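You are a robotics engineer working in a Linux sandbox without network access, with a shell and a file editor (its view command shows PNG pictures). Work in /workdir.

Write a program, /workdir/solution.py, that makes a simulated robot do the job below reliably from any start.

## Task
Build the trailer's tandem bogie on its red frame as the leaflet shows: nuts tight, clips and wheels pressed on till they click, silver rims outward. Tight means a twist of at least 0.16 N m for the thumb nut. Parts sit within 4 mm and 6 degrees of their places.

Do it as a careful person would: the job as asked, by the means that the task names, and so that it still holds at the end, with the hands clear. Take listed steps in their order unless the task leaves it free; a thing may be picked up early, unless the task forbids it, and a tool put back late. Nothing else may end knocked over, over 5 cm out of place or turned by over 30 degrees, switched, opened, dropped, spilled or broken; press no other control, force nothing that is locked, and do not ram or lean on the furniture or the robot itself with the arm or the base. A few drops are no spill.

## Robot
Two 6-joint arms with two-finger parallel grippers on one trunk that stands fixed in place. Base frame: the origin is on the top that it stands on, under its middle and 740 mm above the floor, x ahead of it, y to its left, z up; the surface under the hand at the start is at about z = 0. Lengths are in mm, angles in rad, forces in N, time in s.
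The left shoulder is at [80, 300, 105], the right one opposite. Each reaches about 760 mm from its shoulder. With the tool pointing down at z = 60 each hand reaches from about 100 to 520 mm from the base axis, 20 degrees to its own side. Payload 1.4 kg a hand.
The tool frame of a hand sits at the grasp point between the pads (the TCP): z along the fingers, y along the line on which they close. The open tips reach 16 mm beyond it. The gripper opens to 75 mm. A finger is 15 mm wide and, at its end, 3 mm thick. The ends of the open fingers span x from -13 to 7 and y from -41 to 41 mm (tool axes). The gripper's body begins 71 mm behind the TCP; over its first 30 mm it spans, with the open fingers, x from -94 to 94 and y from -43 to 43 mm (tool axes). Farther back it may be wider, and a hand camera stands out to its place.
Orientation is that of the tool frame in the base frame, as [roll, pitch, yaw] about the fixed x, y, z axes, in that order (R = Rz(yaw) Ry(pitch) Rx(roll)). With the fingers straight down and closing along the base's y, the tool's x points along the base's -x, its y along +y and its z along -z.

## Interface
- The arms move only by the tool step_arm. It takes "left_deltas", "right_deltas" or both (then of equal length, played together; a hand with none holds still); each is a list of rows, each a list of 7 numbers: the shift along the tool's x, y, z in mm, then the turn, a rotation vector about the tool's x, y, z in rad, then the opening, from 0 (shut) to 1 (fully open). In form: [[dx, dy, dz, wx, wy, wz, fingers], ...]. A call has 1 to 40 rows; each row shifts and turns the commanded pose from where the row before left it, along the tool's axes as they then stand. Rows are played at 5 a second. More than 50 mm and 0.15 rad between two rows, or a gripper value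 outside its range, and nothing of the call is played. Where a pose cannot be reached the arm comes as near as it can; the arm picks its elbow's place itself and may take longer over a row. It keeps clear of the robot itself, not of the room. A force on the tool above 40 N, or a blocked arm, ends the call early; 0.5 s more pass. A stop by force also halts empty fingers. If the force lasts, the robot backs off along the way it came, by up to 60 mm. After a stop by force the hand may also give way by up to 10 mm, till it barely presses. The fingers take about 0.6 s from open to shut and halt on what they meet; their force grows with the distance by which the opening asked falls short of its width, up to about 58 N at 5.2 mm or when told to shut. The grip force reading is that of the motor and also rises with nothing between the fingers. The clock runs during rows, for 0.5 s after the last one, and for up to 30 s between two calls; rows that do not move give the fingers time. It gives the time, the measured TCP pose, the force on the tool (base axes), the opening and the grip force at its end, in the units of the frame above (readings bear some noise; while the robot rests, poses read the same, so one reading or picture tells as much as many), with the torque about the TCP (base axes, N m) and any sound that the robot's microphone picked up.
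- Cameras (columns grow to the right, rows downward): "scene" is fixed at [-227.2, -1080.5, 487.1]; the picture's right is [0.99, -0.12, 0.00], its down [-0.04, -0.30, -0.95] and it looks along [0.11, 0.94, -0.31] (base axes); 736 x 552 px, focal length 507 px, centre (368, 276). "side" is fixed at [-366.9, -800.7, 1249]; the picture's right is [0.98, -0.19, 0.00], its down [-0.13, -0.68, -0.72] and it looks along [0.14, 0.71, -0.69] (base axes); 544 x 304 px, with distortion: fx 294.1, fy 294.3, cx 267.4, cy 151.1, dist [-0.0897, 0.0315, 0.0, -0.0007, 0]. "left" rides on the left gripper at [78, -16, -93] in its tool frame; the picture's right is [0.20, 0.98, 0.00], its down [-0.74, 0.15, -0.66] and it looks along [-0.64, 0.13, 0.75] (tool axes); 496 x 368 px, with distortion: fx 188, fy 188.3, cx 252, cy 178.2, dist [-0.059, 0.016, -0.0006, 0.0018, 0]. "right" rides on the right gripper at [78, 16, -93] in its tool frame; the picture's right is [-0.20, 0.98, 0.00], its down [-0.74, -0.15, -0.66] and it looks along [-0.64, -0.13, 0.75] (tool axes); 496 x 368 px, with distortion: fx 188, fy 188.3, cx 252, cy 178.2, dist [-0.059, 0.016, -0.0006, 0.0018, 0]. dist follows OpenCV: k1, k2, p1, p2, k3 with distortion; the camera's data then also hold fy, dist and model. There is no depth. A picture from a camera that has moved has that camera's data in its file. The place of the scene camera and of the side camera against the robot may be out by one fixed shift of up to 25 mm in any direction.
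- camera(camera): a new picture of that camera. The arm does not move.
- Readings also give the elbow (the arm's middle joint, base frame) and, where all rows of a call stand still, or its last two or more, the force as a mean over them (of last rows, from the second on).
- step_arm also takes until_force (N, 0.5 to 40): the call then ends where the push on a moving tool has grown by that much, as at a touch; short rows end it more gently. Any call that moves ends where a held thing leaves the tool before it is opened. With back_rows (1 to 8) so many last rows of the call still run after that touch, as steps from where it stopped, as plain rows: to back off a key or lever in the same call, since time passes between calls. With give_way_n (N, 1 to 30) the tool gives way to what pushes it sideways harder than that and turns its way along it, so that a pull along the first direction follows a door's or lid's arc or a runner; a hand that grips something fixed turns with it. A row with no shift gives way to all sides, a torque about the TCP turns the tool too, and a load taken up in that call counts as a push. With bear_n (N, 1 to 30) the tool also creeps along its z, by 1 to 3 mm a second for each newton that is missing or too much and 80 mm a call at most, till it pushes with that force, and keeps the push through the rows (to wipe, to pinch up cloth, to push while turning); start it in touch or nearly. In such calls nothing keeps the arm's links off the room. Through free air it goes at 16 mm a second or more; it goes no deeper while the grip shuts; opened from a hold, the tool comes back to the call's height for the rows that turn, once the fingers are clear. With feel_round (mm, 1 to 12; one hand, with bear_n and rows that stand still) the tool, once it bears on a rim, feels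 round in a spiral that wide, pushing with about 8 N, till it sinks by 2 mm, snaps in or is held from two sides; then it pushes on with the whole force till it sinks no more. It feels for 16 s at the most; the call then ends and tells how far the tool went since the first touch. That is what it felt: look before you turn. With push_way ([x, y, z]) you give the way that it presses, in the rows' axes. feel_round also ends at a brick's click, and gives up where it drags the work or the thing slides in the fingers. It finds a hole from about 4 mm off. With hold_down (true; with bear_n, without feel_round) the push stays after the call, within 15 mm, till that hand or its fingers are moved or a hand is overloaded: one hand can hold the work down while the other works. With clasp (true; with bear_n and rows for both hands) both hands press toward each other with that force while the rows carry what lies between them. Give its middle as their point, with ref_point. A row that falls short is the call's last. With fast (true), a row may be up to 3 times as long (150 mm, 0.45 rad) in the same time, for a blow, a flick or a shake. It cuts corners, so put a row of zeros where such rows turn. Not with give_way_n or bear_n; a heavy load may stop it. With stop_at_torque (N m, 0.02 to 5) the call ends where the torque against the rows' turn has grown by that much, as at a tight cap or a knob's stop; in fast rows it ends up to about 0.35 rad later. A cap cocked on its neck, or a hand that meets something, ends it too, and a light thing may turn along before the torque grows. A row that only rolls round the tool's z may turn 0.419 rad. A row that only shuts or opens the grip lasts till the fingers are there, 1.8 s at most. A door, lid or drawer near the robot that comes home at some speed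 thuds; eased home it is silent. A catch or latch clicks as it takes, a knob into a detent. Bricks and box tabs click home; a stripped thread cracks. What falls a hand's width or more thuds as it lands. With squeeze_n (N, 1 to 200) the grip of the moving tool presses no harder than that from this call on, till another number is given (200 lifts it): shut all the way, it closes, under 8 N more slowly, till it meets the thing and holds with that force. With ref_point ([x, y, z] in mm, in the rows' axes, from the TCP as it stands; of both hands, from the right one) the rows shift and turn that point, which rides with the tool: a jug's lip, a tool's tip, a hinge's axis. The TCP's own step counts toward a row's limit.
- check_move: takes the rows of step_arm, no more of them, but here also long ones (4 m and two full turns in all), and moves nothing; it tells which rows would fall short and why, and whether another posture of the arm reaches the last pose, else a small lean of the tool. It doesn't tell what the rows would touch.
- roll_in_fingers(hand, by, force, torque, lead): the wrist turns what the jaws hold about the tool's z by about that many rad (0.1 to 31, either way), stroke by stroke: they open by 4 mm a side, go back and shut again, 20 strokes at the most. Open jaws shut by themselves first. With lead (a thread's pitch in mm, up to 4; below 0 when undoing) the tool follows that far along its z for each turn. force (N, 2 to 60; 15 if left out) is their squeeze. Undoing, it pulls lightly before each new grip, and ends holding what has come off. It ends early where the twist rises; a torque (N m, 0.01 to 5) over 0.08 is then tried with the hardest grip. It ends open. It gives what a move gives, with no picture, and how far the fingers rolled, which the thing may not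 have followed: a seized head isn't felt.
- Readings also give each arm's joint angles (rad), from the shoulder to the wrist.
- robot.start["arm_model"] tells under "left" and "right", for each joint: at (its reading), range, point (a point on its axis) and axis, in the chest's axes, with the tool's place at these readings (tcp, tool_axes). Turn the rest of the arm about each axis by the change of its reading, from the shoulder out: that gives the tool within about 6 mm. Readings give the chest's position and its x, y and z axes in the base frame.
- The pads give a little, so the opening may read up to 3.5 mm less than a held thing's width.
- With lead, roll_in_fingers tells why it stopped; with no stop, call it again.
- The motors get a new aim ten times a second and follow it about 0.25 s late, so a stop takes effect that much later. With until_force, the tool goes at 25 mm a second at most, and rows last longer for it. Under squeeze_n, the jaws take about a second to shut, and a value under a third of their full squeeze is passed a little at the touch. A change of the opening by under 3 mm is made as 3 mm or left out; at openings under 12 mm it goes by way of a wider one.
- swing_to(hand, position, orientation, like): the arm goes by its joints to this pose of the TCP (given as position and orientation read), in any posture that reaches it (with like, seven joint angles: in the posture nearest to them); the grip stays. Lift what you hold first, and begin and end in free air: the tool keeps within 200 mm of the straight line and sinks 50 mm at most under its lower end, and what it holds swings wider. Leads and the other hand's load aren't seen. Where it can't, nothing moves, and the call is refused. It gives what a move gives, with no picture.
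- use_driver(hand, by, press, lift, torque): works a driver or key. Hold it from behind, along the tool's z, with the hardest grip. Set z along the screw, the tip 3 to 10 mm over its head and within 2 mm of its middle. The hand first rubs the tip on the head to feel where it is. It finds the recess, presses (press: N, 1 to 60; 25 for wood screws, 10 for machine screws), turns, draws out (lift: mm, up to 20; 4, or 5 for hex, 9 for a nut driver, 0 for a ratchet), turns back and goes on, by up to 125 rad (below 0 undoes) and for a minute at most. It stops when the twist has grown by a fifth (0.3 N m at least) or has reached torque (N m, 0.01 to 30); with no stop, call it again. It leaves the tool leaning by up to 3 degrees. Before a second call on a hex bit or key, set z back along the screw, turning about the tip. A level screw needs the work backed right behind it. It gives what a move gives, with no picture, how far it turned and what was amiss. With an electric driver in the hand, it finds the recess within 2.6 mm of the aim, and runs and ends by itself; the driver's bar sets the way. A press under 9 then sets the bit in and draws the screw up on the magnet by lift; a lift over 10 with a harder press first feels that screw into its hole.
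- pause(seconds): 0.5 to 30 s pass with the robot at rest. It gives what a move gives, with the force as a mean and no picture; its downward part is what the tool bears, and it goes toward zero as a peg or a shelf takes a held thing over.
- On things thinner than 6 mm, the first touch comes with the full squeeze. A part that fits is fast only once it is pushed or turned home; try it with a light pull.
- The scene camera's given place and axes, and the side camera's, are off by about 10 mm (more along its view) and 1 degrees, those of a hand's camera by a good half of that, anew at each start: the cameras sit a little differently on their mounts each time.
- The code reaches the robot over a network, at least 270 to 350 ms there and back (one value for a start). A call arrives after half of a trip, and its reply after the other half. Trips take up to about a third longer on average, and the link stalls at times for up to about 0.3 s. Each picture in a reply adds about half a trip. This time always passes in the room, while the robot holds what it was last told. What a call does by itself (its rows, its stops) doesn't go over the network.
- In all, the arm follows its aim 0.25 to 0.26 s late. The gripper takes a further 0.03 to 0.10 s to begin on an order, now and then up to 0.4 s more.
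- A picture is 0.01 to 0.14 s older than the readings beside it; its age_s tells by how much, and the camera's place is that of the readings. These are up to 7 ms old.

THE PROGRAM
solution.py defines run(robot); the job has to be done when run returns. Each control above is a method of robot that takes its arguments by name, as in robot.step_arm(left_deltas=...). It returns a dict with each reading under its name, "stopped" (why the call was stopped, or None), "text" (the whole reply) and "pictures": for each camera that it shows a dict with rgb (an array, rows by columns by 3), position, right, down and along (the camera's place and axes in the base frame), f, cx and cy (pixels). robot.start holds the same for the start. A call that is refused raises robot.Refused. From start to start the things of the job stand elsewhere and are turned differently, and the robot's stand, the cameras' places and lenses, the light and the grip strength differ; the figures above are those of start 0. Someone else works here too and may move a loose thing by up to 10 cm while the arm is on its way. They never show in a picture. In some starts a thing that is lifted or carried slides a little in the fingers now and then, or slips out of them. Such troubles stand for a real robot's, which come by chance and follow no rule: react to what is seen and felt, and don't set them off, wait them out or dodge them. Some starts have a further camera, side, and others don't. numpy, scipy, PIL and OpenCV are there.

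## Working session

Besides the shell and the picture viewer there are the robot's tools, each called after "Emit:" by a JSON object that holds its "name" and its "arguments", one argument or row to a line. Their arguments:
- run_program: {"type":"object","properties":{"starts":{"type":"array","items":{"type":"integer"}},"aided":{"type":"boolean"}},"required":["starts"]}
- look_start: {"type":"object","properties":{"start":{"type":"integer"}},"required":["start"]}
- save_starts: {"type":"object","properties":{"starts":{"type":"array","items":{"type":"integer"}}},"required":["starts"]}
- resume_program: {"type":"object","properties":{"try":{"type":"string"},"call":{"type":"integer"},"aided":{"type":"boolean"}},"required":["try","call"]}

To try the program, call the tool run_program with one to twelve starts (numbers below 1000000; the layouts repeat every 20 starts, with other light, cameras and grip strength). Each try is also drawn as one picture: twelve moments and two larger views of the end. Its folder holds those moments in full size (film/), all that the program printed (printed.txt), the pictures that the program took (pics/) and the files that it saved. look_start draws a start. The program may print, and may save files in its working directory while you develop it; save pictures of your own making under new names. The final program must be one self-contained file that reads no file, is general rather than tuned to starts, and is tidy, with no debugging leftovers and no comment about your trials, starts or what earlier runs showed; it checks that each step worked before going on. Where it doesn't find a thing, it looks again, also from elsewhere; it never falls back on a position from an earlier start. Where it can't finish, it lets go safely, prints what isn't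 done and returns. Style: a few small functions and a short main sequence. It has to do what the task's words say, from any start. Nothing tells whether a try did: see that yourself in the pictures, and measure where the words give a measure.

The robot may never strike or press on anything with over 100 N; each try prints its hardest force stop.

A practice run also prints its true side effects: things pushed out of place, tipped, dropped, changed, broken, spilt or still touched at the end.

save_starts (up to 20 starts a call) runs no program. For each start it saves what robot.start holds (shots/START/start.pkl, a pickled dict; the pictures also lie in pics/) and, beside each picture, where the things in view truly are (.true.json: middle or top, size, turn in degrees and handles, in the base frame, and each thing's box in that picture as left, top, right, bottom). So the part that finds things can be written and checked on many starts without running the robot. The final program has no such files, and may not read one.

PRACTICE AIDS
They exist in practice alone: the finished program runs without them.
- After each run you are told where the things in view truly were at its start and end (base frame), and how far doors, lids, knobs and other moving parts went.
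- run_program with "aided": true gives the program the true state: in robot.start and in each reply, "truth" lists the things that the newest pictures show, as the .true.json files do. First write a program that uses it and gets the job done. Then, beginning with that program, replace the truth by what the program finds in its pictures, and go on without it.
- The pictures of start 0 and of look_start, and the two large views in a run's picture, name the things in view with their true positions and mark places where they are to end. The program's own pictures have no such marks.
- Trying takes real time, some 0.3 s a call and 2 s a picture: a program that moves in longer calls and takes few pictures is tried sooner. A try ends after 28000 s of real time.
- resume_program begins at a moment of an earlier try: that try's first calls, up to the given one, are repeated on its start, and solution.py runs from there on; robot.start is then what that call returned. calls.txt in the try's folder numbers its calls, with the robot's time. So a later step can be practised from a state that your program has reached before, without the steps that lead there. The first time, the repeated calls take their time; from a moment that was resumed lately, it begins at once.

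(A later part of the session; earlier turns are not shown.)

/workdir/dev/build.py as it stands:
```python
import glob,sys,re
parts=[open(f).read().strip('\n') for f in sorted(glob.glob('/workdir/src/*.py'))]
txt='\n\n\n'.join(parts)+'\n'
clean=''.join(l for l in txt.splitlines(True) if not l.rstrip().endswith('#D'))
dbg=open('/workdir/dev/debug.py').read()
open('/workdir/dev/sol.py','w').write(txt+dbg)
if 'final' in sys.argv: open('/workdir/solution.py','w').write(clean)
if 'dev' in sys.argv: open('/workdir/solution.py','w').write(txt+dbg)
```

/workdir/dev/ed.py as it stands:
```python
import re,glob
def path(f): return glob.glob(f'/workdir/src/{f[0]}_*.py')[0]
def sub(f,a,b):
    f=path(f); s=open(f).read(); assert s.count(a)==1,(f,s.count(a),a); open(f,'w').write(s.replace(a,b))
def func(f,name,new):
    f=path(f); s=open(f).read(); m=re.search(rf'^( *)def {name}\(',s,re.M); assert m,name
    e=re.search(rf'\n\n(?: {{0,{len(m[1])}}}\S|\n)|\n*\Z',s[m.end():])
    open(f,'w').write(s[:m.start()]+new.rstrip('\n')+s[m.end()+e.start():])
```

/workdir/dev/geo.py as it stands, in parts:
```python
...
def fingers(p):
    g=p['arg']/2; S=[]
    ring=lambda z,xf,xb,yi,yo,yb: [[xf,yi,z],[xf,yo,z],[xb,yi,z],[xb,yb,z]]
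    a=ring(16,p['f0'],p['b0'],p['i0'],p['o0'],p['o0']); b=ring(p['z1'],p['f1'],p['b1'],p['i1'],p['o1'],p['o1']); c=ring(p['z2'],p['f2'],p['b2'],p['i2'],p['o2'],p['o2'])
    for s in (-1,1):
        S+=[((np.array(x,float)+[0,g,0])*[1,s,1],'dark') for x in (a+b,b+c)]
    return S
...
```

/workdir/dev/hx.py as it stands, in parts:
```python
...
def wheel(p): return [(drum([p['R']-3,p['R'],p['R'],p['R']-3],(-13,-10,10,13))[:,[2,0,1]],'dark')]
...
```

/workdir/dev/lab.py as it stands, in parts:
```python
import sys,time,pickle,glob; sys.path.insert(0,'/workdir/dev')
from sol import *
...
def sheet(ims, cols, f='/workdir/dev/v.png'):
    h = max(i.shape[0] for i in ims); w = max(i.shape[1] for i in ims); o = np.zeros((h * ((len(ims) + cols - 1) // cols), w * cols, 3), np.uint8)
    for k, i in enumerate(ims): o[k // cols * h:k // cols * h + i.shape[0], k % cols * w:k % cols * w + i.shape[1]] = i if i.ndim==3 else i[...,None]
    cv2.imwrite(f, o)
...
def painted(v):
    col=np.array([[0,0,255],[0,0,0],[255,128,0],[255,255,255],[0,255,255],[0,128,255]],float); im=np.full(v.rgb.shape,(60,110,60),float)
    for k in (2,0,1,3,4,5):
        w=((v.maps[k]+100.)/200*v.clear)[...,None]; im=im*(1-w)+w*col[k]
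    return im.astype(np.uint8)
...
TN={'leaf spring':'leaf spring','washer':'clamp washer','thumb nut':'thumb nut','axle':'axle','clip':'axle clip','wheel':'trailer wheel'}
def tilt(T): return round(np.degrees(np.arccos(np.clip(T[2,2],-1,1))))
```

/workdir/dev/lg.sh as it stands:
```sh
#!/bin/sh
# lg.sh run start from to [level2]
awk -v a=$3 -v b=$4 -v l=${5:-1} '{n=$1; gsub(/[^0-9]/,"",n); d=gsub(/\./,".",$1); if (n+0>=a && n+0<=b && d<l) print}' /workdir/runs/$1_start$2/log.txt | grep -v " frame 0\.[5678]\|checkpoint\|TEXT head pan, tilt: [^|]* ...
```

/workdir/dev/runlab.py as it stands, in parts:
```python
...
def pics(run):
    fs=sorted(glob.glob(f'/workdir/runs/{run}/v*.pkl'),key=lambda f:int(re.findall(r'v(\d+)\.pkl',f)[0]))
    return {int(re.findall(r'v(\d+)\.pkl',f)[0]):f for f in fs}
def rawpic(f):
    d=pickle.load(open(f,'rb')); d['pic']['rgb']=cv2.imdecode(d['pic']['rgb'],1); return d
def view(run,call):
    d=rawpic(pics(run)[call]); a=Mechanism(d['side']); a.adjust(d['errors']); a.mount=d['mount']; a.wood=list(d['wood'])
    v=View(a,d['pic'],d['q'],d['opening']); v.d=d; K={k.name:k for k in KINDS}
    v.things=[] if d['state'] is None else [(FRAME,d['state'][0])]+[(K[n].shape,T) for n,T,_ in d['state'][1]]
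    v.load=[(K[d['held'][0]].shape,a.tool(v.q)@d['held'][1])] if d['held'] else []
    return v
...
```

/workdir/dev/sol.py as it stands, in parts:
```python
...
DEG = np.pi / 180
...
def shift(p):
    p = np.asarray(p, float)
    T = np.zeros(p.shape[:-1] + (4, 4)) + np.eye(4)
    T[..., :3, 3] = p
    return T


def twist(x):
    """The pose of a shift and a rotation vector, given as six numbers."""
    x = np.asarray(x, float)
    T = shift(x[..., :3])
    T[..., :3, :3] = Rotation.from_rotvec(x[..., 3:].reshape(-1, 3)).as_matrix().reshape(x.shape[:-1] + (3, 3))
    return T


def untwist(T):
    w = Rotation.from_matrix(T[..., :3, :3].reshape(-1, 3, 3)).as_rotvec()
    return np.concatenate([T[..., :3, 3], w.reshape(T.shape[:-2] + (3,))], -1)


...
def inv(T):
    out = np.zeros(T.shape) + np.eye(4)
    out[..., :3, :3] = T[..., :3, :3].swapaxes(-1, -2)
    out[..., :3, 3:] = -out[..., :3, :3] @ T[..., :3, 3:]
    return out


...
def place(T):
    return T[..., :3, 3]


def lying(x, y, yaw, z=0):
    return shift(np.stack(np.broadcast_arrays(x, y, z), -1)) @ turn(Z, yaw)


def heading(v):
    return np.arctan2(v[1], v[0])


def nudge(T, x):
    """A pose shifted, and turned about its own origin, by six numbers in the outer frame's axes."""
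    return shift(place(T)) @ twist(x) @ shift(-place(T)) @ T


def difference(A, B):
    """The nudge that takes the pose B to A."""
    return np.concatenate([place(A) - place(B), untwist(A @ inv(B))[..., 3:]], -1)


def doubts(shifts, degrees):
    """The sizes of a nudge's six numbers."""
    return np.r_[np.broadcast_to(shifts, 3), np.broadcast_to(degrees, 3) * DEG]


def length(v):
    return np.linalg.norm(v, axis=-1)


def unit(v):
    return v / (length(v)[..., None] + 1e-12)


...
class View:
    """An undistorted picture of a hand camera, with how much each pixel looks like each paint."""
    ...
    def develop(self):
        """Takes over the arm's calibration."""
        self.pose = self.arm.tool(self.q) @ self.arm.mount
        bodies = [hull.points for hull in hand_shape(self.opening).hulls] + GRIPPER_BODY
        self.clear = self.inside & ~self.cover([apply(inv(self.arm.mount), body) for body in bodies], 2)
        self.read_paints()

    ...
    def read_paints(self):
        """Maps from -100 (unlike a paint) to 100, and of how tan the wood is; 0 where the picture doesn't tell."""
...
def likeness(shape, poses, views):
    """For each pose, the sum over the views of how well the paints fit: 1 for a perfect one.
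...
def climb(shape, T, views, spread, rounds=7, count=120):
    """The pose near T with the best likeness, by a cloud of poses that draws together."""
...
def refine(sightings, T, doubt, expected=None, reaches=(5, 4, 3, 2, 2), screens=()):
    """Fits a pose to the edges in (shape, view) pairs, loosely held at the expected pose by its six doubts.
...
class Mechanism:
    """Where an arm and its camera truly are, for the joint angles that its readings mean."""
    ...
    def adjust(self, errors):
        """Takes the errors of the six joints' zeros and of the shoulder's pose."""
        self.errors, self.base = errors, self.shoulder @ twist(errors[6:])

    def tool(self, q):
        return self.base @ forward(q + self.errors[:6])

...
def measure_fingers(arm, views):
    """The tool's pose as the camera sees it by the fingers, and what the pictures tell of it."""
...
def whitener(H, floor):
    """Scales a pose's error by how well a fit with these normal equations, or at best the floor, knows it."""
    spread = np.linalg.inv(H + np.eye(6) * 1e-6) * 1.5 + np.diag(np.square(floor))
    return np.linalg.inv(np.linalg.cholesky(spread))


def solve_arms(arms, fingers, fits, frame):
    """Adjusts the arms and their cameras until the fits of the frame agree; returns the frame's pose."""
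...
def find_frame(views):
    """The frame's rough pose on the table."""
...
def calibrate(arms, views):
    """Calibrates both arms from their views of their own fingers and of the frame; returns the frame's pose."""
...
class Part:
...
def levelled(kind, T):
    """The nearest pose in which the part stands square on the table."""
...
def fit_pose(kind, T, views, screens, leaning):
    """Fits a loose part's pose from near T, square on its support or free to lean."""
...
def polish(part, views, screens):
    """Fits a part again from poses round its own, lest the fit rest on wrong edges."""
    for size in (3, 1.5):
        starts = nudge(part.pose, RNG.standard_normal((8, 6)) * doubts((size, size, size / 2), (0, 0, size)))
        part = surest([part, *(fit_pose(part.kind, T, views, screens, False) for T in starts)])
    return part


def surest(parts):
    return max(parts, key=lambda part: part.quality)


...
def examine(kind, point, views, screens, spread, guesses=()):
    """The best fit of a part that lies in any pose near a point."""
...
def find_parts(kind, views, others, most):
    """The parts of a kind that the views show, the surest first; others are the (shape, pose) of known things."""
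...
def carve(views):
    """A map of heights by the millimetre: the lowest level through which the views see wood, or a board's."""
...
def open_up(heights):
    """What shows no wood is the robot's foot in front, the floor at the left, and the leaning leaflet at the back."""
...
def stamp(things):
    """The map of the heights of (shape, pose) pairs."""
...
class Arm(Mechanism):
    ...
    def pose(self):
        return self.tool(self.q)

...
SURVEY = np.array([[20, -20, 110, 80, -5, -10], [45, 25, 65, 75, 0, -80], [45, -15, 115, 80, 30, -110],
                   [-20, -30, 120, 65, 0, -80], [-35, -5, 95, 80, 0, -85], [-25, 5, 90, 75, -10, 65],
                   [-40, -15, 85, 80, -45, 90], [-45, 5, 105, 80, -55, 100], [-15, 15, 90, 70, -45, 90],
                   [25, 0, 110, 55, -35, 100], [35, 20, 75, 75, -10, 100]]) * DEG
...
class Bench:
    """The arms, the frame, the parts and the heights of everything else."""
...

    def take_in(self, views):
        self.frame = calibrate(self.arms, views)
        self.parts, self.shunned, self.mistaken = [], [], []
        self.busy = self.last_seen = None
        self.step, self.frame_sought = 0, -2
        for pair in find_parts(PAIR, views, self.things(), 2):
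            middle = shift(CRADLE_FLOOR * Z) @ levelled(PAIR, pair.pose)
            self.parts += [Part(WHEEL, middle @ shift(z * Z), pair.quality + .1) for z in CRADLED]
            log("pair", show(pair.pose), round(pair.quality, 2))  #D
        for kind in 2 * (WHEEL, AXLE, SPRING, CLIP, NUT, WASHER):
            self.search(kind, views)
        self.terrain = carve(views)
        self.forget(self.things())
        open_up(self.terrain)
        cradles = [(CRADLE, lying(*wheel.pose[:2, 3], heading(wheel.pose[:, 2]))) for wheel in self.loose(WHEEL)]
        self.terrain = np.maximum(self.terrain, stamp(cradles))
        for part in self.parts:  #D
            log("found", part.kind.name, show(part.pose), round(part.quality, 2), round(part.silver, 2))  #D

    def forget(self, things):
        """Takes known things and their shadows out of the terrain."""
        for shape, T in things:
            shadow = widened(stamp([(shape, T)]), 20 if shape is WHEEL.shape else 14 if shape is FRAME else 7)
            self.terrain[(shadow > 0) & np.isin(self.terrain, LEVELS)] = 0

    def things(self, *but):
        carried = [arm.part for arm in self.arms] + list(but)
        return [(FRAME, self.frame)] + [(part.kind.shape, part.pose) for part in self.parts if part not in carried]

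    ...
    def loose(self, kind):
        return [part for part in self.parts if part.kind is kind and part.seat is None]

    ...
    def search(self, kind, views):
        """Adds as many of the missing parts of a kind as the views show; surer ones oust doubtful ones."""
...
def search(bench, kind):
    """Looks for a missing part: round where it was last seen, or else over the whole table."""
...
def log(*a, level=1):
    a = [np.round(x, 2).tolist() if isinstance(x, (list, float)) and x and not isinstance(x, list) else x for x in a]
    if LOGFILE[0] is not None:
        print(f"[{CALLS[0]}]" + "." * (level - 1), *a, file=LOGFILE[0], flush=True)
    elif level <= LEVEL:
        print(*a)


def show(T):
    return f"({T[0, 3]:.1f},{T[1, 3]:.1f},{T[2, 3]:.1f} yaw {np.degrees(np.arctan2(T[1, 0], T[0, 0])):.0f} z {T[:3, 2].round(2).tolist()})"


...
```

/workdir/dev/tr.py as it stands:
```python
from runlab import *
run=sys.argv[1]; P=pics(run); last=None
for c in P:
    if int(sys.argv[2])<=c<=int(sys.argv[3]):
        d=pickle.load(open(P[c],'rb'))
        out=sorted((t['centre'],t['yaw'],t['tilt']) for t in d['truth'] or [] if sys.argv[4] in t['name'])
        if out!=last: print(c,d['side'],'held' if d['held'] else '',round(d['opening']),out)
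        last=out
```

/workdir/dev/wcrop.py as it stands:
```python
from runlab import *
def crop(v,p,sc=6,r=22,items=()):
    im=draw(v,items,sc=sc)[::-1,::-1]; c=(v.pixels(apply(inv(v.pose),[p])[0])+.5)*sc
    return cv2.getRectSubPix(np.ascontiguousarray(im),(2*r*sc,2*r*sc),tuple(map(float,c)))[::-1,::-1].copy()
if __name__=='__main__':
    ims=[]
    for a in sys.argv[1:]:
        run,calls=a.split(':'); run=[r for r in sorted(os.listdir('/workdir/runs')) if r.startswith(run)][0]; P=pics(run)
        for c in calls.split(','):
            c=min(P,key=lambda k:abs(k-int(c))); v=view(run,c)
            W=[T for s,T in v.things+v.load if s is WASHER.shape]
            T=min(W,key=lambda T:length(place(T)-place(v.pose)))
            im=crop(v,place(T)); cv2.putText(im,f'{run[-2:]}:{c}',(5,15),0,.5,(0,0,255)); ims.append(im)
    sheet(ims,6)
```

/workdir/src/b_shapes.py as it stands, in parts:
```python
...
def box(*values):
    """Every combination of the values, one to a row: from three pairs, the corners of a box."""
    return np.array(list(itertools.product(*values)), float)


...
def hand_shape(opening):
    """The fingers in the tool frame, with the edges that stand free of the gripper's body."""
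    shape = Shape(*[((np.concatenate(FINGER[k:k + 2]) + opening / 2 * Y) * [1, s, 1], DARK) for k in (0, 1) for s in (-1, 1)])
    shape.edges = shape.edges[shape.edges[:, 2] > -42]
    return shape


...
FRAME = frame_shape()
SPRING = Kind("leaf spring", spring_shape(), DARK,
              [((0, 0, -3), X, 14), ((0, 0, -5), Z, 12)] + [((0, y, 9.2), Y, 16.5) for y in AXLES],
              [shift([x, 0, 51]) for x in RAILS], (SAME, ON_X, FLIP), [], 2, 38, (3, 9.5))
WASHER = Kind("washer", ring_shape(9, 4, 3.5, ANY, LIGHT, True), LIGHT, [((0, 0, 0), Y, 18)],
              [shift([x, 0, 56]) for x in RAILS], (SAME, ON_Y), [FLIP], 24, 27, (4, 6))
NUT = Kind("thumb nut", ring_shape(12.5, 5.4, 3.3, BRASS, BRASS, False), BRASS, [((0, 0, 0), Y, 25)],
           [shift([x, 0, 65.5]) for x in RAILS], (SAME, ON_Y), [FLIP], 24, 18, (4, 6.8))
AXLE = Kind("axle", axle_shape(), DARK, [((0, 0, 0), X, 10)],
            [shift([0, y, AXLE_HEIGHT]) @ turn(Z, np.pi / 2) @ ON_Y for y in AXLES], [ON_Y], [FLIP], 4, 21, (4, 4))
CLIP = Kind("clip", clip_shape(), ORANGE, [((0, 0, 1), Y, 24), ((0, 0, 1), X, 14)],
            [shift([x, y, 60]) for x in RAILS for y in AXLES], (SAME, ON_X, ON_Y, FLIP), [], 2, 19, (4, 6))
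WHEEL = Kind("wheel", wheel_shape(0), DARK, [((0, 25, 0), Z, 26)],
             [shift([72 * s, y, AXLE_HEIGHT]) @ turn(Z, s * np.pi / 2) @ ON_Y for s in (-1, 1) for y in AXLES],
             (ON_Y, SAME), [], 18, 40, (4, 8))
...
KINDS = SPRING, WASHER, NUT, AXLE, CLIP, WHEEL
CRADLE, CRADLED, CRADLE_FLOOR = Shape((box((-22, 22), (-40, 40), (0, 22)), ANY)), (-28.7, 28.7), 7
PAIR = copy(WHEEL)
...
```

```bash
cd /workdir/dev; cat > idbg.py <<'E'
from wcrop import *
name=sys.argv[1]; kind={k.name:k for k in KINDS}[name]; C=pickle.load(open(f'iset_{name}.pkl','rb')); ims=[]
for n in map(int,sys.argv[2:]):
    c=C[n]; V=[view(c['run'],k) for k in c['calls']]; p=place(c['prior']); scr=[(s,T) for s,T in V[1].things if length(place(T)-p)<s.radius+90 and length(place(T)-p)>.1]
    f=polish(examine(kind,p,V,scr,6+kind.shape.radius/8,[c['prior']]),V,scr); t=c['truth']
    best=surest([fit_pose(kind,lying(p[0]+x,p[1]+y,0,z),V,scr,False) for x in(-3,0,3) for y in (-3,0,3) for z in (-4,0,4,14)])
    print(n,c['run'],'prior',p,'truth',t and t['centre'],'sights',[unit(place(v.pose)-p).round(2).tolist() for v in V])
    for g in (f,best): print('  ',place(g.pose),tilt(g.pose),round(g.quality,2),'like',[round(float(likeness(kind.shape,g.pose[None],[v])[0]),2) for v in V])
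    for v in V: ims+=[crop(v,place(f.pose),items=[(kind.shape,f.pose)]),crop(v,place(f.pose),items=[(kind.shape,best.pose)])]
    for v in V:
        v.rgb=painted(v)[...,::-1]; ims+=[crop(v,place(f.pose))]
sheet(ims,6)
E
python idbg.py washer 38 71 73 70
```

```text
38 034_start8 prior [233.54 261.87   2.71] truth [239.0, 260.0, 4.0] sights [[0.14, 0.06, 0.99], [-0.39, -0.51, 0.77]]
   [233.59 262.69   3.41] 0 0.55 like [0.04, 0.81]
   [233.27 262.24   4.05] 0 0.51 like [-0.01, 0.74]
71 041_start22 prior [321.47 321.05   0.86] truth [318.0, 317.0, 4.0] sights [[0.22, -0.43, 0.88], [-0.34, 0.35, 0.87]]
   [321.79 316.97   7.43] 40 0.45 like [0.69, 0.46]
   [318.55 322.65  -0.52] 0 0.54 like [0.24, 0.78]
73 041_start22 prior [361.7  181.08   6.22] truth [358.0, 182.0, 4.0] sights [[-0.46, -0.1, 0.88], [0.25, 0.4, 0.88]]
   [362.6  189.28  12.36] 37 0.51 like [0.35, 0.75]
   [359.16 184.86   0.25] 0 0.6 like [0.7, 0.47]
70 041_start22 prior [363.11 184.53   1.78] truth [358.0, 182.0, 4.0] sights [[-0.01, -0.47, 0.88], [-0.11, 0.46, 0.88]]
   [360.03 183.71  -0.04] 0 0.64 like [0.83, 0.53]
   [360.5  186.8    1.31] 0 0.61 like [0.28, 0.78]
```

View /workdir/dev/v.png

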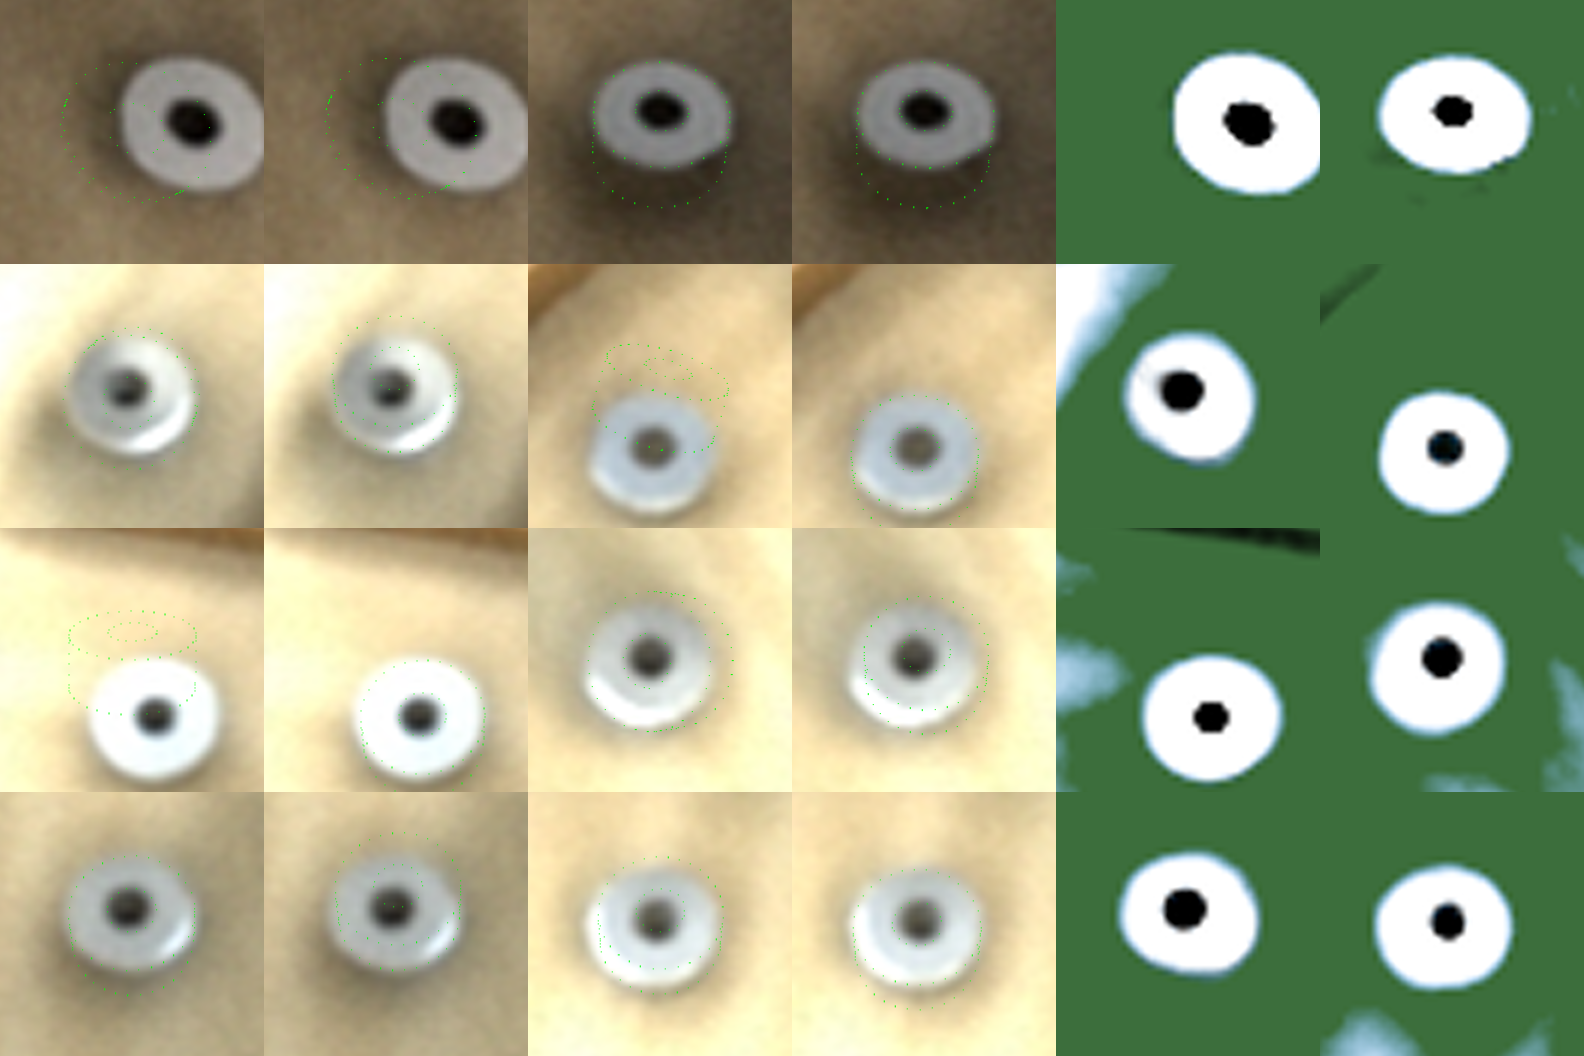

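```bash
cd /workdir/dev; cat ../src/d_calibration.py; sed -n '/^class Mechanism/,$p' ../src/a_geometry.py; for s in 22 34 28; do head -8 ../runs/041_start$s/log.txt | cut -c1-200; done
```

```text
# ---------------------------------------------------------------- calibration

class Mechanism:
    """Where an arm and its camera truly are, for the joint angles that its readings mean."""

    def __init__(self, side):
        self.side, self.sign = side, 1 if side == "left" else -1
        self.shoulder = shift([60, 300 * self.sign, 105])
        self.mount = shift([78, -16 * self.sign, -93]) @ turn(Z, (90 - 11.7 * self.sign) * DEG) @ turn(X, -41.08 * DEG)
        self.pan, self.wood = None, [np.array([4.8, .14, .25])]
        self.adjust(np.zeros(12))

    def adjust(self, errors):
        """Takes the errors of the six joints' zeros and of the shoulder's pose."""
        self.errors, self.base = errors, self.shoulder @ twist(errors[6:])

    def tool(self, q):
        return self.base @ forward(q + self.errors[:6])

    def joints(self, T):
        return inverse(inv(self.base) @ T) - self.errors[:6]

    def read_joints(self, reply):
        """The joint angles as the motors read them, and less the play of the first joint and the sag of the wrist."""
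        T = shift(reply[self.side + "_position"])
        T[:3, :3] = Rotation.from_euler("xyz", reply[self.side + "_orientation"]).as_matrix()
        q = inverse(inv(self.shoulder) @ T)
        self.pan = q[0] if self.pan is None else np.clip(self.pan, q[0] - .11 * DEG, q[0] + .11 * DEG)
        pitch = q[1:4].sum()
        sag = np.array([0, 0, .65 * np.sin(pitch), .3 * np.sin(q[4]) * np.cos(pitch), 0]) * DEG
        return q, np.r_[self.pan, q[1:] + sag]


def measure_fingers(arm, views):
    """The tool's pose as the camera sees it by the fingers, and what the pictures tell of it."""
    for view in views:
        view.pose, view.clear = np.eye(4), view.inside
        view.read_paints()
    sightings = [(hand_shape(view.opening), view) for view in views]
    starts = shift(box(*[np.arange(-10, 11, 5)] * 2, (-8, 0, 8))) @ inv(arm.mount)
    fits = [refine(sightings[:3], T, doubts(20, .1), reaches=(8, 8, 5, 3)) for T in starts]
    T, _, H = refine(sightings, max(fits, key=lambda fit: fit[1])[0], doubts(20, 1), reaches=(4, 3, 2, 2, 2))
    return T, H


def whitener(H, floor):
    """Scales a pose's error by how well a fit with these normal equations, or at best the floor, knows it."""
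    spread = np.linalg.inv(H + np.eye(6) * 1e-6) * 1.5 + np.diag(np.square(floor))
    return np.linalg.inv(np.linalg.cholesky(spread))


def solve_arms(arms, fingers, fits, frame):
    """Adjusts the arms and their cameras until the fits of the frame agree; returns the frame's pose."""
    nominal = [Mechanism(arm.side).mount for arm in arms]
    limits = np.tile(np.r_[np.full(6, 2.5 * DEG), doubts(6, .8), doubts(6, .6)], len(arms))
    groups = [[(view.q, inv(view.pose) @ T, T, whitener(H, doubts(.3, .1)), view.pose)
               for view, T, H in fits if view.arm is arm] for arm in arms]

    def residuals(x):
        pose = nudge(frame, [x[0], x[1], 0, 0, 0, x[2]])
        out = [x[3:] / limits]
        for arm, own, mount, (tips, H), group in zip(arms, x[3:].reshape(-1, 18), nominal, fingers, groups):
            arm.adjust(own[:12])
            arm.mount = mount @ twist(own[12:])
            out.append(whitener(H * .05, doubts(.1, .05)) @ difference(inv(arm.mount), tips))
            if group:
                q, _, T, W, camera = map(np.array, zip(*group))
                miss = (W @ difference(camera @ inv(arm.tool(q) @ arm.mount) @ pose, T)[..., None])[..., 0]
                out.append((miss / (1 + (miss ** 2).sum(1, keepdims=True) / 15) ** .35).ravel())
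        return np.concatenate(out)

    start = np.concatenate([np.zeros(3)] + [np.r_[a.errors, untwist(inv(m) @ a.mount)] for a, m in zip(arms, nominal)])
    x = least_squares(residuals, start, x_scale=np.r_[5, 5, .02, limits], max_nfev=25).x
    residuals(x)
    return nudge(frame, [x[0], x[1], 0, 0, 0, x[2]])


def find_frame(views):
    """The frame's rough pose on the table."""
    x, y, yaw = box(np.arange(130, 540, 15), np.arange(-240, 200, 15), np.arange(0, 180, 12) * DEG).T
    poses = lying(x, y, yaw)
    best = np.argsort(-likeness(FRAME, poses, views[::2]))[:3]
    found = np.array([climb(FRAME, T, views, doubts((10, 10, 0), (0, 0, 6)), 4, 64) for T in poses[best]])
    return found[likeness(FRAME, found, views).argmax()]


def calibrate(arms, views):
    """Calibrates both arms from their views of their own fingers and of the frame; returns the frame's pose."""
    fingers = [measure_fingers(arm, [view for view in views if view.arm is arm]) for arm in arms]
    for arm, (tips, _) in zip(arms, fingers):
        arm.mount = inv(tips)
    for view in views:
        view.develop()
    frame = find_frame(views)
    for spread in (doubts(20, 4), doubts(6, 1), None):
        fits = []
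        for view in views:
            T = frame if spread is None else climb(FRAME, frame, [view], spread, 9)
            T, share, H = refine([(FRAME, view)], T, doubts(10, 3), reaches=(5, 4, 3, 2, 2))
            if share > .4 and likeness(FRAME, T[None], [view])[0] > .15:
                fits.append((view, T, H))
        frame = solve_arms(arms, fingers, fits, frame)
        for view in views:
            view.develop()
    return frame
[47] pair (225.3,-320.4,46.6 yaw -22 z [-0.37, -0.93, -0.0]) 0.53
[47] pair (186.8,119.8,42.9 yaw -158 z [-0.37, 0.93, 0.0]) 0.51
[47] shine 2.42 0 (235.9,-293.7,50.0 yaw -22 z [-0.37, -0.93, -0.0])
[47] shine 1.32 0 (214.8,-347.1,50.0 yaw -22 z [-0.37, -0.93, -0.0])
[47] shine 2.71 0 (197.4,93.2,50.0 yaw -158 z [-0.37, 0.93, 0.0])
[47] shine 1.44 0 (176.2,146.5,50.0 yaw -158 z [-0.37, 0.93, 0.0])
[47] found wheel (235.9,-293.7,50.0 yaw -22 z [-0.37, -0.93, -0.0]) 0.63 2.42
[47] found wheel (214.8,-347.1,50.0 yaw -22 z [-0.37, -0.93, -0.0]) 0.63 1.32
[47] pair (352.3,-175.0,48.9 yaw -162 z [-0.31, 0.95, -0.0]) 0.67
[47] pair (232.8,288.8,44.5 yaw -25 z [-0.43, -0.9, -0.0]) 0.56
[47] shine -0.69 0 (361.1,-202.3,50.0 yaw -162 z [-0.31, 0.95, -0.0])
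[47] shine -3.24 0 (343.4,-147.7,50.0 yaw -162 z [-0.31, 0.95, -0.0])
[47] shine -0.75 0 (245.0,314.7,50.0 yaw -25 z [-0.43, -0.9, -0.0])
[47] shine -2.6 0 (220.5,262.8,50.0 yaw -25 z [-0.43, -0.9, -0.0])
[47] found wheel (361.1,-202.3,50.0 yaw -162 z [0.31, -0.95, 0.0]) 0.77 0.69
[47] found wheel (343.4,-147.7,50.0 yaw -162 z [0.31, -0.95, 0.0]) 0.77 3.24
[47] pair (315.8,198.6,48.4 yaw -180 z [-0.0, 1.0, -0.0]) 0.66
[47] pair (230.2,-275.0,47.5 yaw 35 z [0.57, -0.82, 0.0]) 0.6
[47] shine 3.93 0 (315.8,169.9,50.0 yaw -180 z [-0.0, 1.0, -0.0])
[47] shine 0.8 0 (315.8,227.3,50.0 yaw -180 z [-0.0, 1.0, -0.0])
[47] shine 1.71 0 (213.8,-251.4,50.0 yaw 35 z [0.57, -0.82, 0.0])
[47] shine 1.12 0 (246.5,-298.6,50.0 yaw 35 z [0.57, -0.82, 0.0])
[47] found wheel (315.8,169.9,50.0 yaw -180 z [-0.0, 1.0, -0.0]) 0.76 3.93
[47] found wheel (315.8,227.3,50.0 yaw -180 z [-0.0, 1.0, -0.0]) 0.76 0.8
```

```bash
cd /workdir/dev; cat > p2.py <<'E'
from ed import *
sub('d','''        self.pan, self.wood = None, [np.array([4.8, .14, .25])]''','''        self.pan, self.tips, self.wood = None, None, [np.array([4.8, .14, .25])]''')
func('d','measure_fingers','''def measure_fingers(arm, views):
    """Takes the camera's mount from how it sees the fingers."""
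    for view in views:
        view.pose, view.clear = np.eye(4), view.inside
        view.read_paints()
    sightings = [(hand_shape(view.opening), view) for view in views]
    starts = shift(box(*[np.arange(-10, 11, 5)] * 2, (-8, 0, 8))) @ inv(arm.mount)
    fits = [refine(sightings[:3], T, doubts(20, .1), reaches=(8, 8, 5, 3)) for T in starts]
    T, _, H = refine(sightings, max(fits, key=lambda fit: fit[1])[0], doubts(20, 1), reaches=(4, 3, 2, 2, 2))
    arm.tips, arm.mount = (T, whitener(H * .05, doubts(.1, .05))), inv(T)
    for view in views:
        view.develop()
''')
func('d','solve_arms','''def solve_arms(arms, fits, poses):
    """Adjusts the arms and their cameras until their fits of some things agree; returns the things' poses.

    The first thing lies flat on the table."""
    nominal = [Mechanism(arm.side).mount for arm in arms]
    limits = np.concatenate([*[np.full(6, 2.5 * DEG), doubts(6, .8), doubts(6, .6)] * 2, doubts((99, 99, .01), (.001, .001, 30)),
                             *[doubts((15, 15, 8), (2, 2, 10))] * (len(poses) - 1)])
    groups = [[np.array(column) for column in zip(*[(view.q, view.pose, k, T, whitener(H, doubts(.3, .1)))
                                                    for view, k, T, H in fits if view.arm is arm])] for arm in arms]

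    def residuals(x):
        out, things = [x / limits], nudge(poses, x[36:].reshape(-1, 6))
        for arm, own, mount, group in zip(arms, x[:36].reshape(2, 18), nominal, groups):
            arm.adjust(own[:12])
            arm.mount = mount @ twist(own[12:])
            out.append(arm.tips[1] @ difference(inv(arm.mount), arm.tips[0]))
            if group:
                q, camera, k, T, W = group
                miss = (W @ difference(camera @ inv(arm.tool(q) @ arm.mount) @ things[k], T)[..., None])[..., 0]
                out.append((miss / (1 + (miss ** 2).sum(1, keepdims=True) / 15) ** .35).ravel())
        return np.concatenate(out)

    start = [np.r_[arm.errors, untwist(inv(mount) @ arm.mount)] for arm, mount in zip(arms, nominal)]
    x = least_squares(residuals, np.concatenate(start + [np.zeros(6 * len(poses))]), x_scale=limits, max_nfev=25).x
    residuals(x)
    return nudge(poses, x[36:].reshape(-1, 6))
''')
func('d','calibrate','''def calibrate(arms, views, things, spreads):
    """Calibrates both arms from their views of (shape, pose) things, by ever smaller steps; returns the poses."""
    shapes, poses = [shape for shape, _ in things], np.array([T for _, T in things])
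    for spread in spreads:
        fits = []
        for view, (k, shape) in itertools.product(views, enumerate(shapes)):
            if k and length(place(view.pose) - place(poses[k])) > 200 + 4 * shape.radius:
                continue
            T = climb(shape, poses[k], [view], spread, 9) if spread.any() else poses[k]
            T, share, H = refine([(shape, view)], T, doubts(10, 3), reaches=(5, 4, 3, 2, 2))
            if share > .4 and likeness(shape, T[None], [view])[0] > (.35 if k else .15):
                fits.append((view, k, T, H))
        poses = solve_arms(arms, fits, poses)
        log("calibrated", len(fits), [arm.errors[:6] / DEG for arm in arms])  #D
        for view in views:
            view.develop()
    return poses
''')
func('h','take_in','''    def take_in(self, views):
        """Calibrates the arms by the frame, then better by the parts as well, and finds everything."""
        for arm in self.arms:
            measure_fingers(arm, [view for view in views if view.arm is arm])
        self.shunned, self.mistaken, self.busy, self.last_seen, self.step, self.frame_sought = [], [], None, None, 0, -2
        self.frame, = calibrate(self.arms, views, [(FRAME, find_frame(views))], (doubts(20, 4), doubts(6, 1), doubts(0, 0)))
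        self.take_stock(views, (AXLE, SPRING, CLIP, NUT))
        marks = self.things(*[part for part in self.parts if part.kind is WHEEL or part.quality < .5])
        self.frame = calibrate(self.arms, views, marks, (doubts(3, 1), doubts(0, 0)))[0]
        self.take_stock(views, 2 * (WHEEL, AXLE, SPRING, CLIP, NUT, WASHER))
        self.terrain = carve(views)
        self.forget(self.things())
        open_up(self.terrain)
        cradles = [(CRADLE, lying(*wheel.pose[:2, 3], heading(wheel.pose[:, 2]))) for wheel in self.loose(WHEEL)]
        self.terrain = np.maximum(self.terrain, stamp(cradles))
        for part in self.parts:  #D
            log("found", part.kind.name, show(part.pose), round(part.quality, 2), round(part.silver, 2))  #D

    def take_stock(self, views, kinds):
        """Finds the cradled wheels, and then the parts of some kinds."""
        self.parts = []
        for pair in find_parts(PAIR, views, self.things(), 2):
            middle = shift(CRADLE_FLOOR * Z) @ levelled(PAIR, pair.pose)
            self.parts += [Part(WHEEL, middle @ shift(z * Z), pair.quality + .1) for z in CRADLED]
            log("pair", show(pair.pose), round(pair.quality, 2))  #D
        for kind in kinds:
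            self.search(kind, views)
''')
E
python p2.py; python build.py; cat > ctest.py <<'E'
from runlab import *
sol.log=lambda *a,**k:None
half=int(sys.argv[1]); runs=[r for r in sorted(os.listdir('/workdir/runs')) if r[:3] in sys.argv[2:] or r in sys.argv[2:]][half::2]
for run in runs:
    D=[rawpic(f) for f in list(pics(run).values())[:2*len(SURVEY)]]; arms={s:Mechanism(s) for s in('left','right')}; A=list(arms.values())
    for a in A: a.part=None
    V=[View(arms[d['side']],d['pic'],d['q'],d['opening']) for d in D]
    truth=[]
    for d in D:
        for t in d['truth'] or []:
            if not any(t['name']==u['name'] and length(np.array(t['centre'])-u['centre'])<3 for u in truth): truth.append(t)
    b=Bench.__new__(Bench); b.arms=A; t0=time.time(); b.take_in(V)
    pickle.dump(([(a.errors,a.mount) for a in A],b.frame),open(f'/workdir/runs/{run}/cal2.pkl','wb'))
    out=[]
    for k in KINDS:
        T=[np.array(t['centre']) for t in truth if t['name']==TN[k.name]]; ok=[p for p in b.loose(k) if min(length(np.array(T)-place(p.pose)))<22]
        out.append(f"{k.name[:4]} {len(ok)}/{len(b.loose(k))} q{min([p.quality for p in ok],default=0):.2f}")
    print(run,round(time.time()-t0),'s',' '.join(out),flush=True)
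E
export OMP_NUM_THREADS=1; time (python ctest.py 0 041_start22 041_start34 & python ctest.py 1 041_start22 041_start34; wait)
```

```text
041_start22 106 s leaf 2/2 q0.50 wash 2/2 q0.57 thum 2/2 q0.71 axle 2/2 q0.65 clip 2/2 q0.54 whee 4/4 q0.61
041_start34 116 s leaf 2/2 q0.58 wash 2/2 q0.52 thum 2/2 q0.69 axle 2/2 q0.67 clip 4/4 q0.53 whee 4/4 q0.67
real	1m57.559s
user	3m41.791s
sys	0m0.874s
```

```bash
cd /workdir/dev; export OMP_NUM_THREADS=1; mkdir -p bg; cp *.py bg/; cp config.json bg/; sed -i "s#/workdir/dev'#/workdir/dev/bg'#" bg/lab.py; cd bg; (python ctest.py 0 040 041 > c0.txt 2>&1 &); (python ctest.py 1 040 041 > c1.txt 2>&1 &) ; cd ..; W=200 ./lg.sh 041 20 640 1010 | grep -v "choose\|route\|hover\|inspect\|gripped\|cheapest" | head -70
```

```text
[645] press 22 [0.6 0.1 2.4] [0.8, 0.9, 6.1]
[646] press 28 [0.8 -0.2 2.8] [-1.3, -0.4, 0.4]
[647] press 33 [0.8 -0.2 2.7] [-2.2, -2.7, -0.8]
[648] TEXT heard: snap
[648] pressed [0.5 -0.1 1.8] snap
[650] SEATED clip 1 (0.8, [0.0, 0.0, -0.0]) (0.54, [-0.0, -1.0, 5.0])
[667] load 0.59 [-0.3 0.1 -0.5] [-0. 2.3 0.1] 23.1
[678] led in clip 2 0 -0.8 [-0.5 -0.3 -0.8] [-0.5, 0.0, 2.2] (345.4,34.7,74.1 yaw 92 z [0.01, -0.04, -1.0])
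[694] press 22 [0.3 -0.1 1.2] [0.6, -1.0, 5.2]
[695] TEXT heard: snap
[695] pressed [0.2 -0. 0.8] snap
[697] SEATED clip 2 (0.8, [-0.0, 0.0, -0.0]) (0.34, [-0.0, 0.0, 6.0])
[720] load 0.9 [0.6 0.1 -2.5] [-0. -16.5 0. ] 23.1
[720] TROUBLE a pose is out of reach
[722] drop inf 14.8 (290.0,130.0,7.5 yaw 60 z [0.0, 0.0, 1.0]) 0.0
[725] load 0.88 [-1.5 -0. 1.4] [-0. -1.4 0. ] 23.1
[754] load 0.64 [-1.2 0.2 -1.6] [-0. 0.9 0. ] 23.1
[761] led in clip 3 0 0.2 [0. 0.2 0.2] [1.7, -0.7, 2.0] (240.5,33.1,72.4 yaw 92 z [0.01, -0.2, -0.98])
[776] press 22 [0.3 -0.9 1.1] [-1.8, 3.1, 1.4]
[777] TEXT heard: snap
[777] pressed [0.9 -3.2 1.5] snap
[779] SEATED clip 3 (0.83, [0.0, 0.0, 0.0]) (0.36, [0.0, -0.0, 6.0])
[800] load 0.67 [-0.5 0.1 -1.2] [0. -0.7 -0.1] 23.1
[813] led in clip 0 0 1.2 [-0. -0.8 1.2] [-0.8, 1.4, 3.9] (347.0,-28.8,70.5 yaw 92 z [0.02, -0.64, -0.77])
[833] press 22 [-0.6 -0.6 2.8] [2.6, 2.1, 8.5]
[834] TEXT heard: snap
[834] pressed [-1. -0.9 2.6] snap
[836] SEATED clip 0 (0.79, [0.0, 0.0, -0.0]) (0.44, [-0.0, -0.0, 6.0])
[842] shine 0.27 0.79 (237.4,326.9,50.2 yaw 174 z [0.1, 0.99, 0.0])
[857] load 0.64 [0.1 -0.3 0.7] [0.8 -0.2 0.3] 25.5
[878] led in wheel 3 0 -0.7 [-0.6 -0.7 0.2] [0.4, 1.1, 0.3] (247.5,67.6,91.2 yaw -178 z [0.18, 0.01, -0.98])
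[898] TROUBLE the fingers met something
[912] pinched 25 55.1 
[913] pinched 25 55.1 
[914] TEXT heard: snap
[914] pinched 35 55.1 snap
[917] SEATED wheel 3 (0.53, [0.0, -0.0, -1.0]) (0.31, [-0.0, 6.0, -0.0])
[922] shine 0.28 1.5 (232.2,269.4,49.3 yaw 175 z [0.09, 1.0, 0.0])
[943] load 0.46 [0.8 -0.2 -3.4] [-0. 0.4 -0.1] 25.5
[946] load 0.46 [0.1 -0.1 0.6] [0.2 0.2 0.1] 25.5
[959] led in wheel 2 0 22.3 [-1.2 22.3 0.2] [-0.9, 2.6, 3.1] (334.1,71.3,88.9 yaw -178 z [0.19, 0.0, -0.98])
[968] led in wheel 2 2.2 23.2 [-2. 23.2 -0.4] [-0.6, 4.4, -3.7] (334.1,71.3,88.9 yaw -178 z [0.19, 0.0, -0.98])
[984] led in wheel 2 -2.2 21.6 [-1.5 21.6 -0.7] [-2.2, 3.4, 0.9] (334.1,71.3,88.9 yaw -178 z [0.19, 0.0, -0.98])
[995] load 0.45 [-0.3 -0.1 0.4] [0.3 0.4 0. ] 25.5
```

```bash
cd /workdir/dev; python tr.py 041_start20 560 1400 clip | cut -c1-220 | tail -32; python tr.py 041_start20 1000 1400 axle | cut -c1-100 | tail -3; tail -5 ../runs/041_start20/printed.txt
```

```text
683 left  0 [([245.0, -41.0, 60.0], -89.0, 0), ([316.0, 315.0, 7.0], -34.0, 0), ([347.0, 30.0, 62.0], 92.0, 0)]
697 left  0 [([245.0, -41.0, 60.0], -89.0, 0), ([316.0, 315.0, 7.0], -34.0, 0), ([347.0, 30.0, 60.0], 92.0, 0)]
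702 left  74 [([245.0, -41.0, 60.0], -89.0, 0), ([316.0, 315.0, 7.0], -34.0, 0), ([598.0, 330.0, 7.0], 138.0, 0)]
707 left  38 [([245.0, -41.0, 60.0], -89.0, 0), ([316.0, 315.0, 7.0], -34.0, 0)]
720 left held 23 [([242.0, 27.0, 80.0], -88.0, 0), ([245.0, -41.0, 60.0], -89.0, 0), ([347.0, 30.0, 60.0], 92.0, 0)]
725 left held 23 [([245.0, -41.0, 60.0], -89.0, 0), ([292.0, 126.0, 33.0], 59.0, 16), ([347.0, 30.0, 60.0], 92.0, 0)]
735 left  75 [([292.0, 124.0, 7.0], 59.0, 0), ([347.0, 30.0, 60.0], 92.0, 0), ([598.0, 330.0, 7.0], 138.0, 0)]
738 left  75 [([245.0, -41.0, 60.0], -89.0, 0), ([292.0, 124.0, 7.0], 59.0, 0), ([598.0, 330.0, 7.0], 138.0, 0)]
741 left  38 [([245.0, -41.0, 60.0], -89.0, 0), ([292.0, 124.0, 7.0], 59.0, 0)]
754 left held 23 [([242.0, 27.0, 82.0], 91.0, 0), ([245.0, -41.0, 60.0], -89.0, 0), ([347.0, 30.0, 60.0], 92.0, 0)]
766 left  0 [([243.0, 29.0, 62.0], 92.0, 0), ([245.0, -41.0, 60.0], -89.0, 0), ([347.0, 30.0, 60.0], 92.0, 0)]
779 left  0 [([243.0, 27.0, 60.0], 91.0, 0), ([245.0, -41.0, 60.0], -89.0, 0), ([347.0, 30.0, 60.0], 92.0, 0)]
782 left  75 [([243.0, 27.0, 60.0], 91.0, 0), ([245.0, -41.0, 60.0], -89.0, 0), ([598.0, 330.0, 7.0], 138.0, 0)]
800 left held 23 [([243.0, 27.0, 60.0], 91.0, 0), ([347.0, 30.0, 60.0], 92.0, 0), ([351.0, -38.0, 79.0], 92.0, 0)]
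819 right  0 [([243.0, 27.0, 60.0], 91.0, 0), ([347.0, 30.0, 60.0], 92.0, 0), ([349.0, -39.0, 62.0], 89.0, 0)]
836 right  0 [([243.0, 27.0, 60.0], 91.0, 0), ([347.0, 30.0, 60.0], 92.0, 0), ([349.0, -38.0, 60.0], 89.0, 0)]
839 left  75 [([243.0, 27.0, 60.0], 91.0, 0), ([245.0, -41.0, 60.0], -89.0, 0), ([347.0, 30.0, 60.0], 92.0, 0), ([349.0, -38.0, 60.0], 89.0, 0)]
857 left held 26 [([243.0, 27.0, 60.0], 91.0, 0), ([347.0, 30.0, 60.0], 92.0, 0), ([349.0, -38.0, 60.0], 89.0, 0)]
917 left  75 [([243.0, 27.0, 60.0], 92.0, 0), ([347.0, 30.0, 60.0], 92.0, 0), ([349.0, -38.0, 60.0], 89.0, 0)]
919 left  75 [([243.0, 27.0, 60.0], 92.0, 0), ([245.0, -41.0, 60.0], -89.0, 0), ([347.0, 30.0, 60.0], 92.0, 0), ([349.0, -38.0, 60.0], 89.0, 0)]
943 left held 26 [([243.0, 27.0, 60.0], 92.0, 0), ([347.0, 30.0, 60.0], 92.0, 0), ([349.0, -38.0, 60.0], 89.0, 0)]
995 left held 26 [([243.0, 27.0, 60.0], 91.0, 0), ([347.0, 30.0, 60.0], 92.0, 0), ([349.0, -38.0, 60.0], 89.0, 0)]
1061 left  75 [([243.0, 27.0, 60.0], 92.0, 0), ([245.0, -41.0, 60.0], -89.0, 0), ([347.0, 30.0, 60.0], 92.0, 0), ([349.0, -38.0, 60.0], 89.0, 0)]
1067 right  75 [([347.0, 30.0, 60.0], 92.0, 0), ([349.0, -38.0, 60.0], 89.0, 0)]
1070 right  75 [([243.0, 27.0, 60.0], 92.0, 0), ([347.0, 30.0, 60.0], 92.0, 0), ([349.0, -38.0, 60.0], 89.0, 0)]
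1072 right  75 [([245.0, -41.0, 60.0], -89.0, 0), ([347.0, 30.0, 60.0], 92.0, 0), ([349.0, -38.0, 60.0], 89.0, 0)]
1147 right  75 [([245.0, -41.0, 60.0], -89.0, 0), ([349.0, -38.0, 60.0], 89.0, 0)]
1149 right  75 [([245.0, -41.0, 60.0], -89.0, 0), ([347.0, 30.0, 60.0], 92.0, 0), ([349.0, -38.0, 60.0], 89.0, 0)]
1152 right  75 [([245.0, -41.0, 60.0], -89.0, 0), ([349.0, -38.0, 60.0], 89.0, 0)]
1158 right  75 [([243.0, 27.0, 60.0], 92.0, 0), ([245.0, -41.0, 60.0], -89.0, 0), ([349.0, -38.0, 60.0], 89.0, 0)]
1184 right  75 [([245.0, -41.0, 60.0], -89.0, 0), ([349.0, -38.0, 60.0], 89.0, 0)]
1200 right held 26 [([243.0, 27.0, 60.0], 92.0, 0), ([347.0, 30.0, 60.0], 92.0, 0), ([349.0, -38.0, 60.0], 89.0, 0)]
1184 right  75 [([244.0, -9.0, 57.0], 91.0, 0), ([245.0, -41.0, 60.0], -89.0, 0), ([347.0, -3.0, 57.
1200 right held 26 [([243.0, 27.0, 60.0], 92.0, 0), ([244.0, -9.0, 57.0], 91.0, 0), ([347.0, -3.0, 5
1268 right held 26 [([243.0, 27.0, 60.0], 92.0, 0), ([244.0, -5.0, 57.0], 91.0, 0), ([347.0, -3.0, 5
The bogie is built.
cpu 136 calls 1471 troubles 3
```

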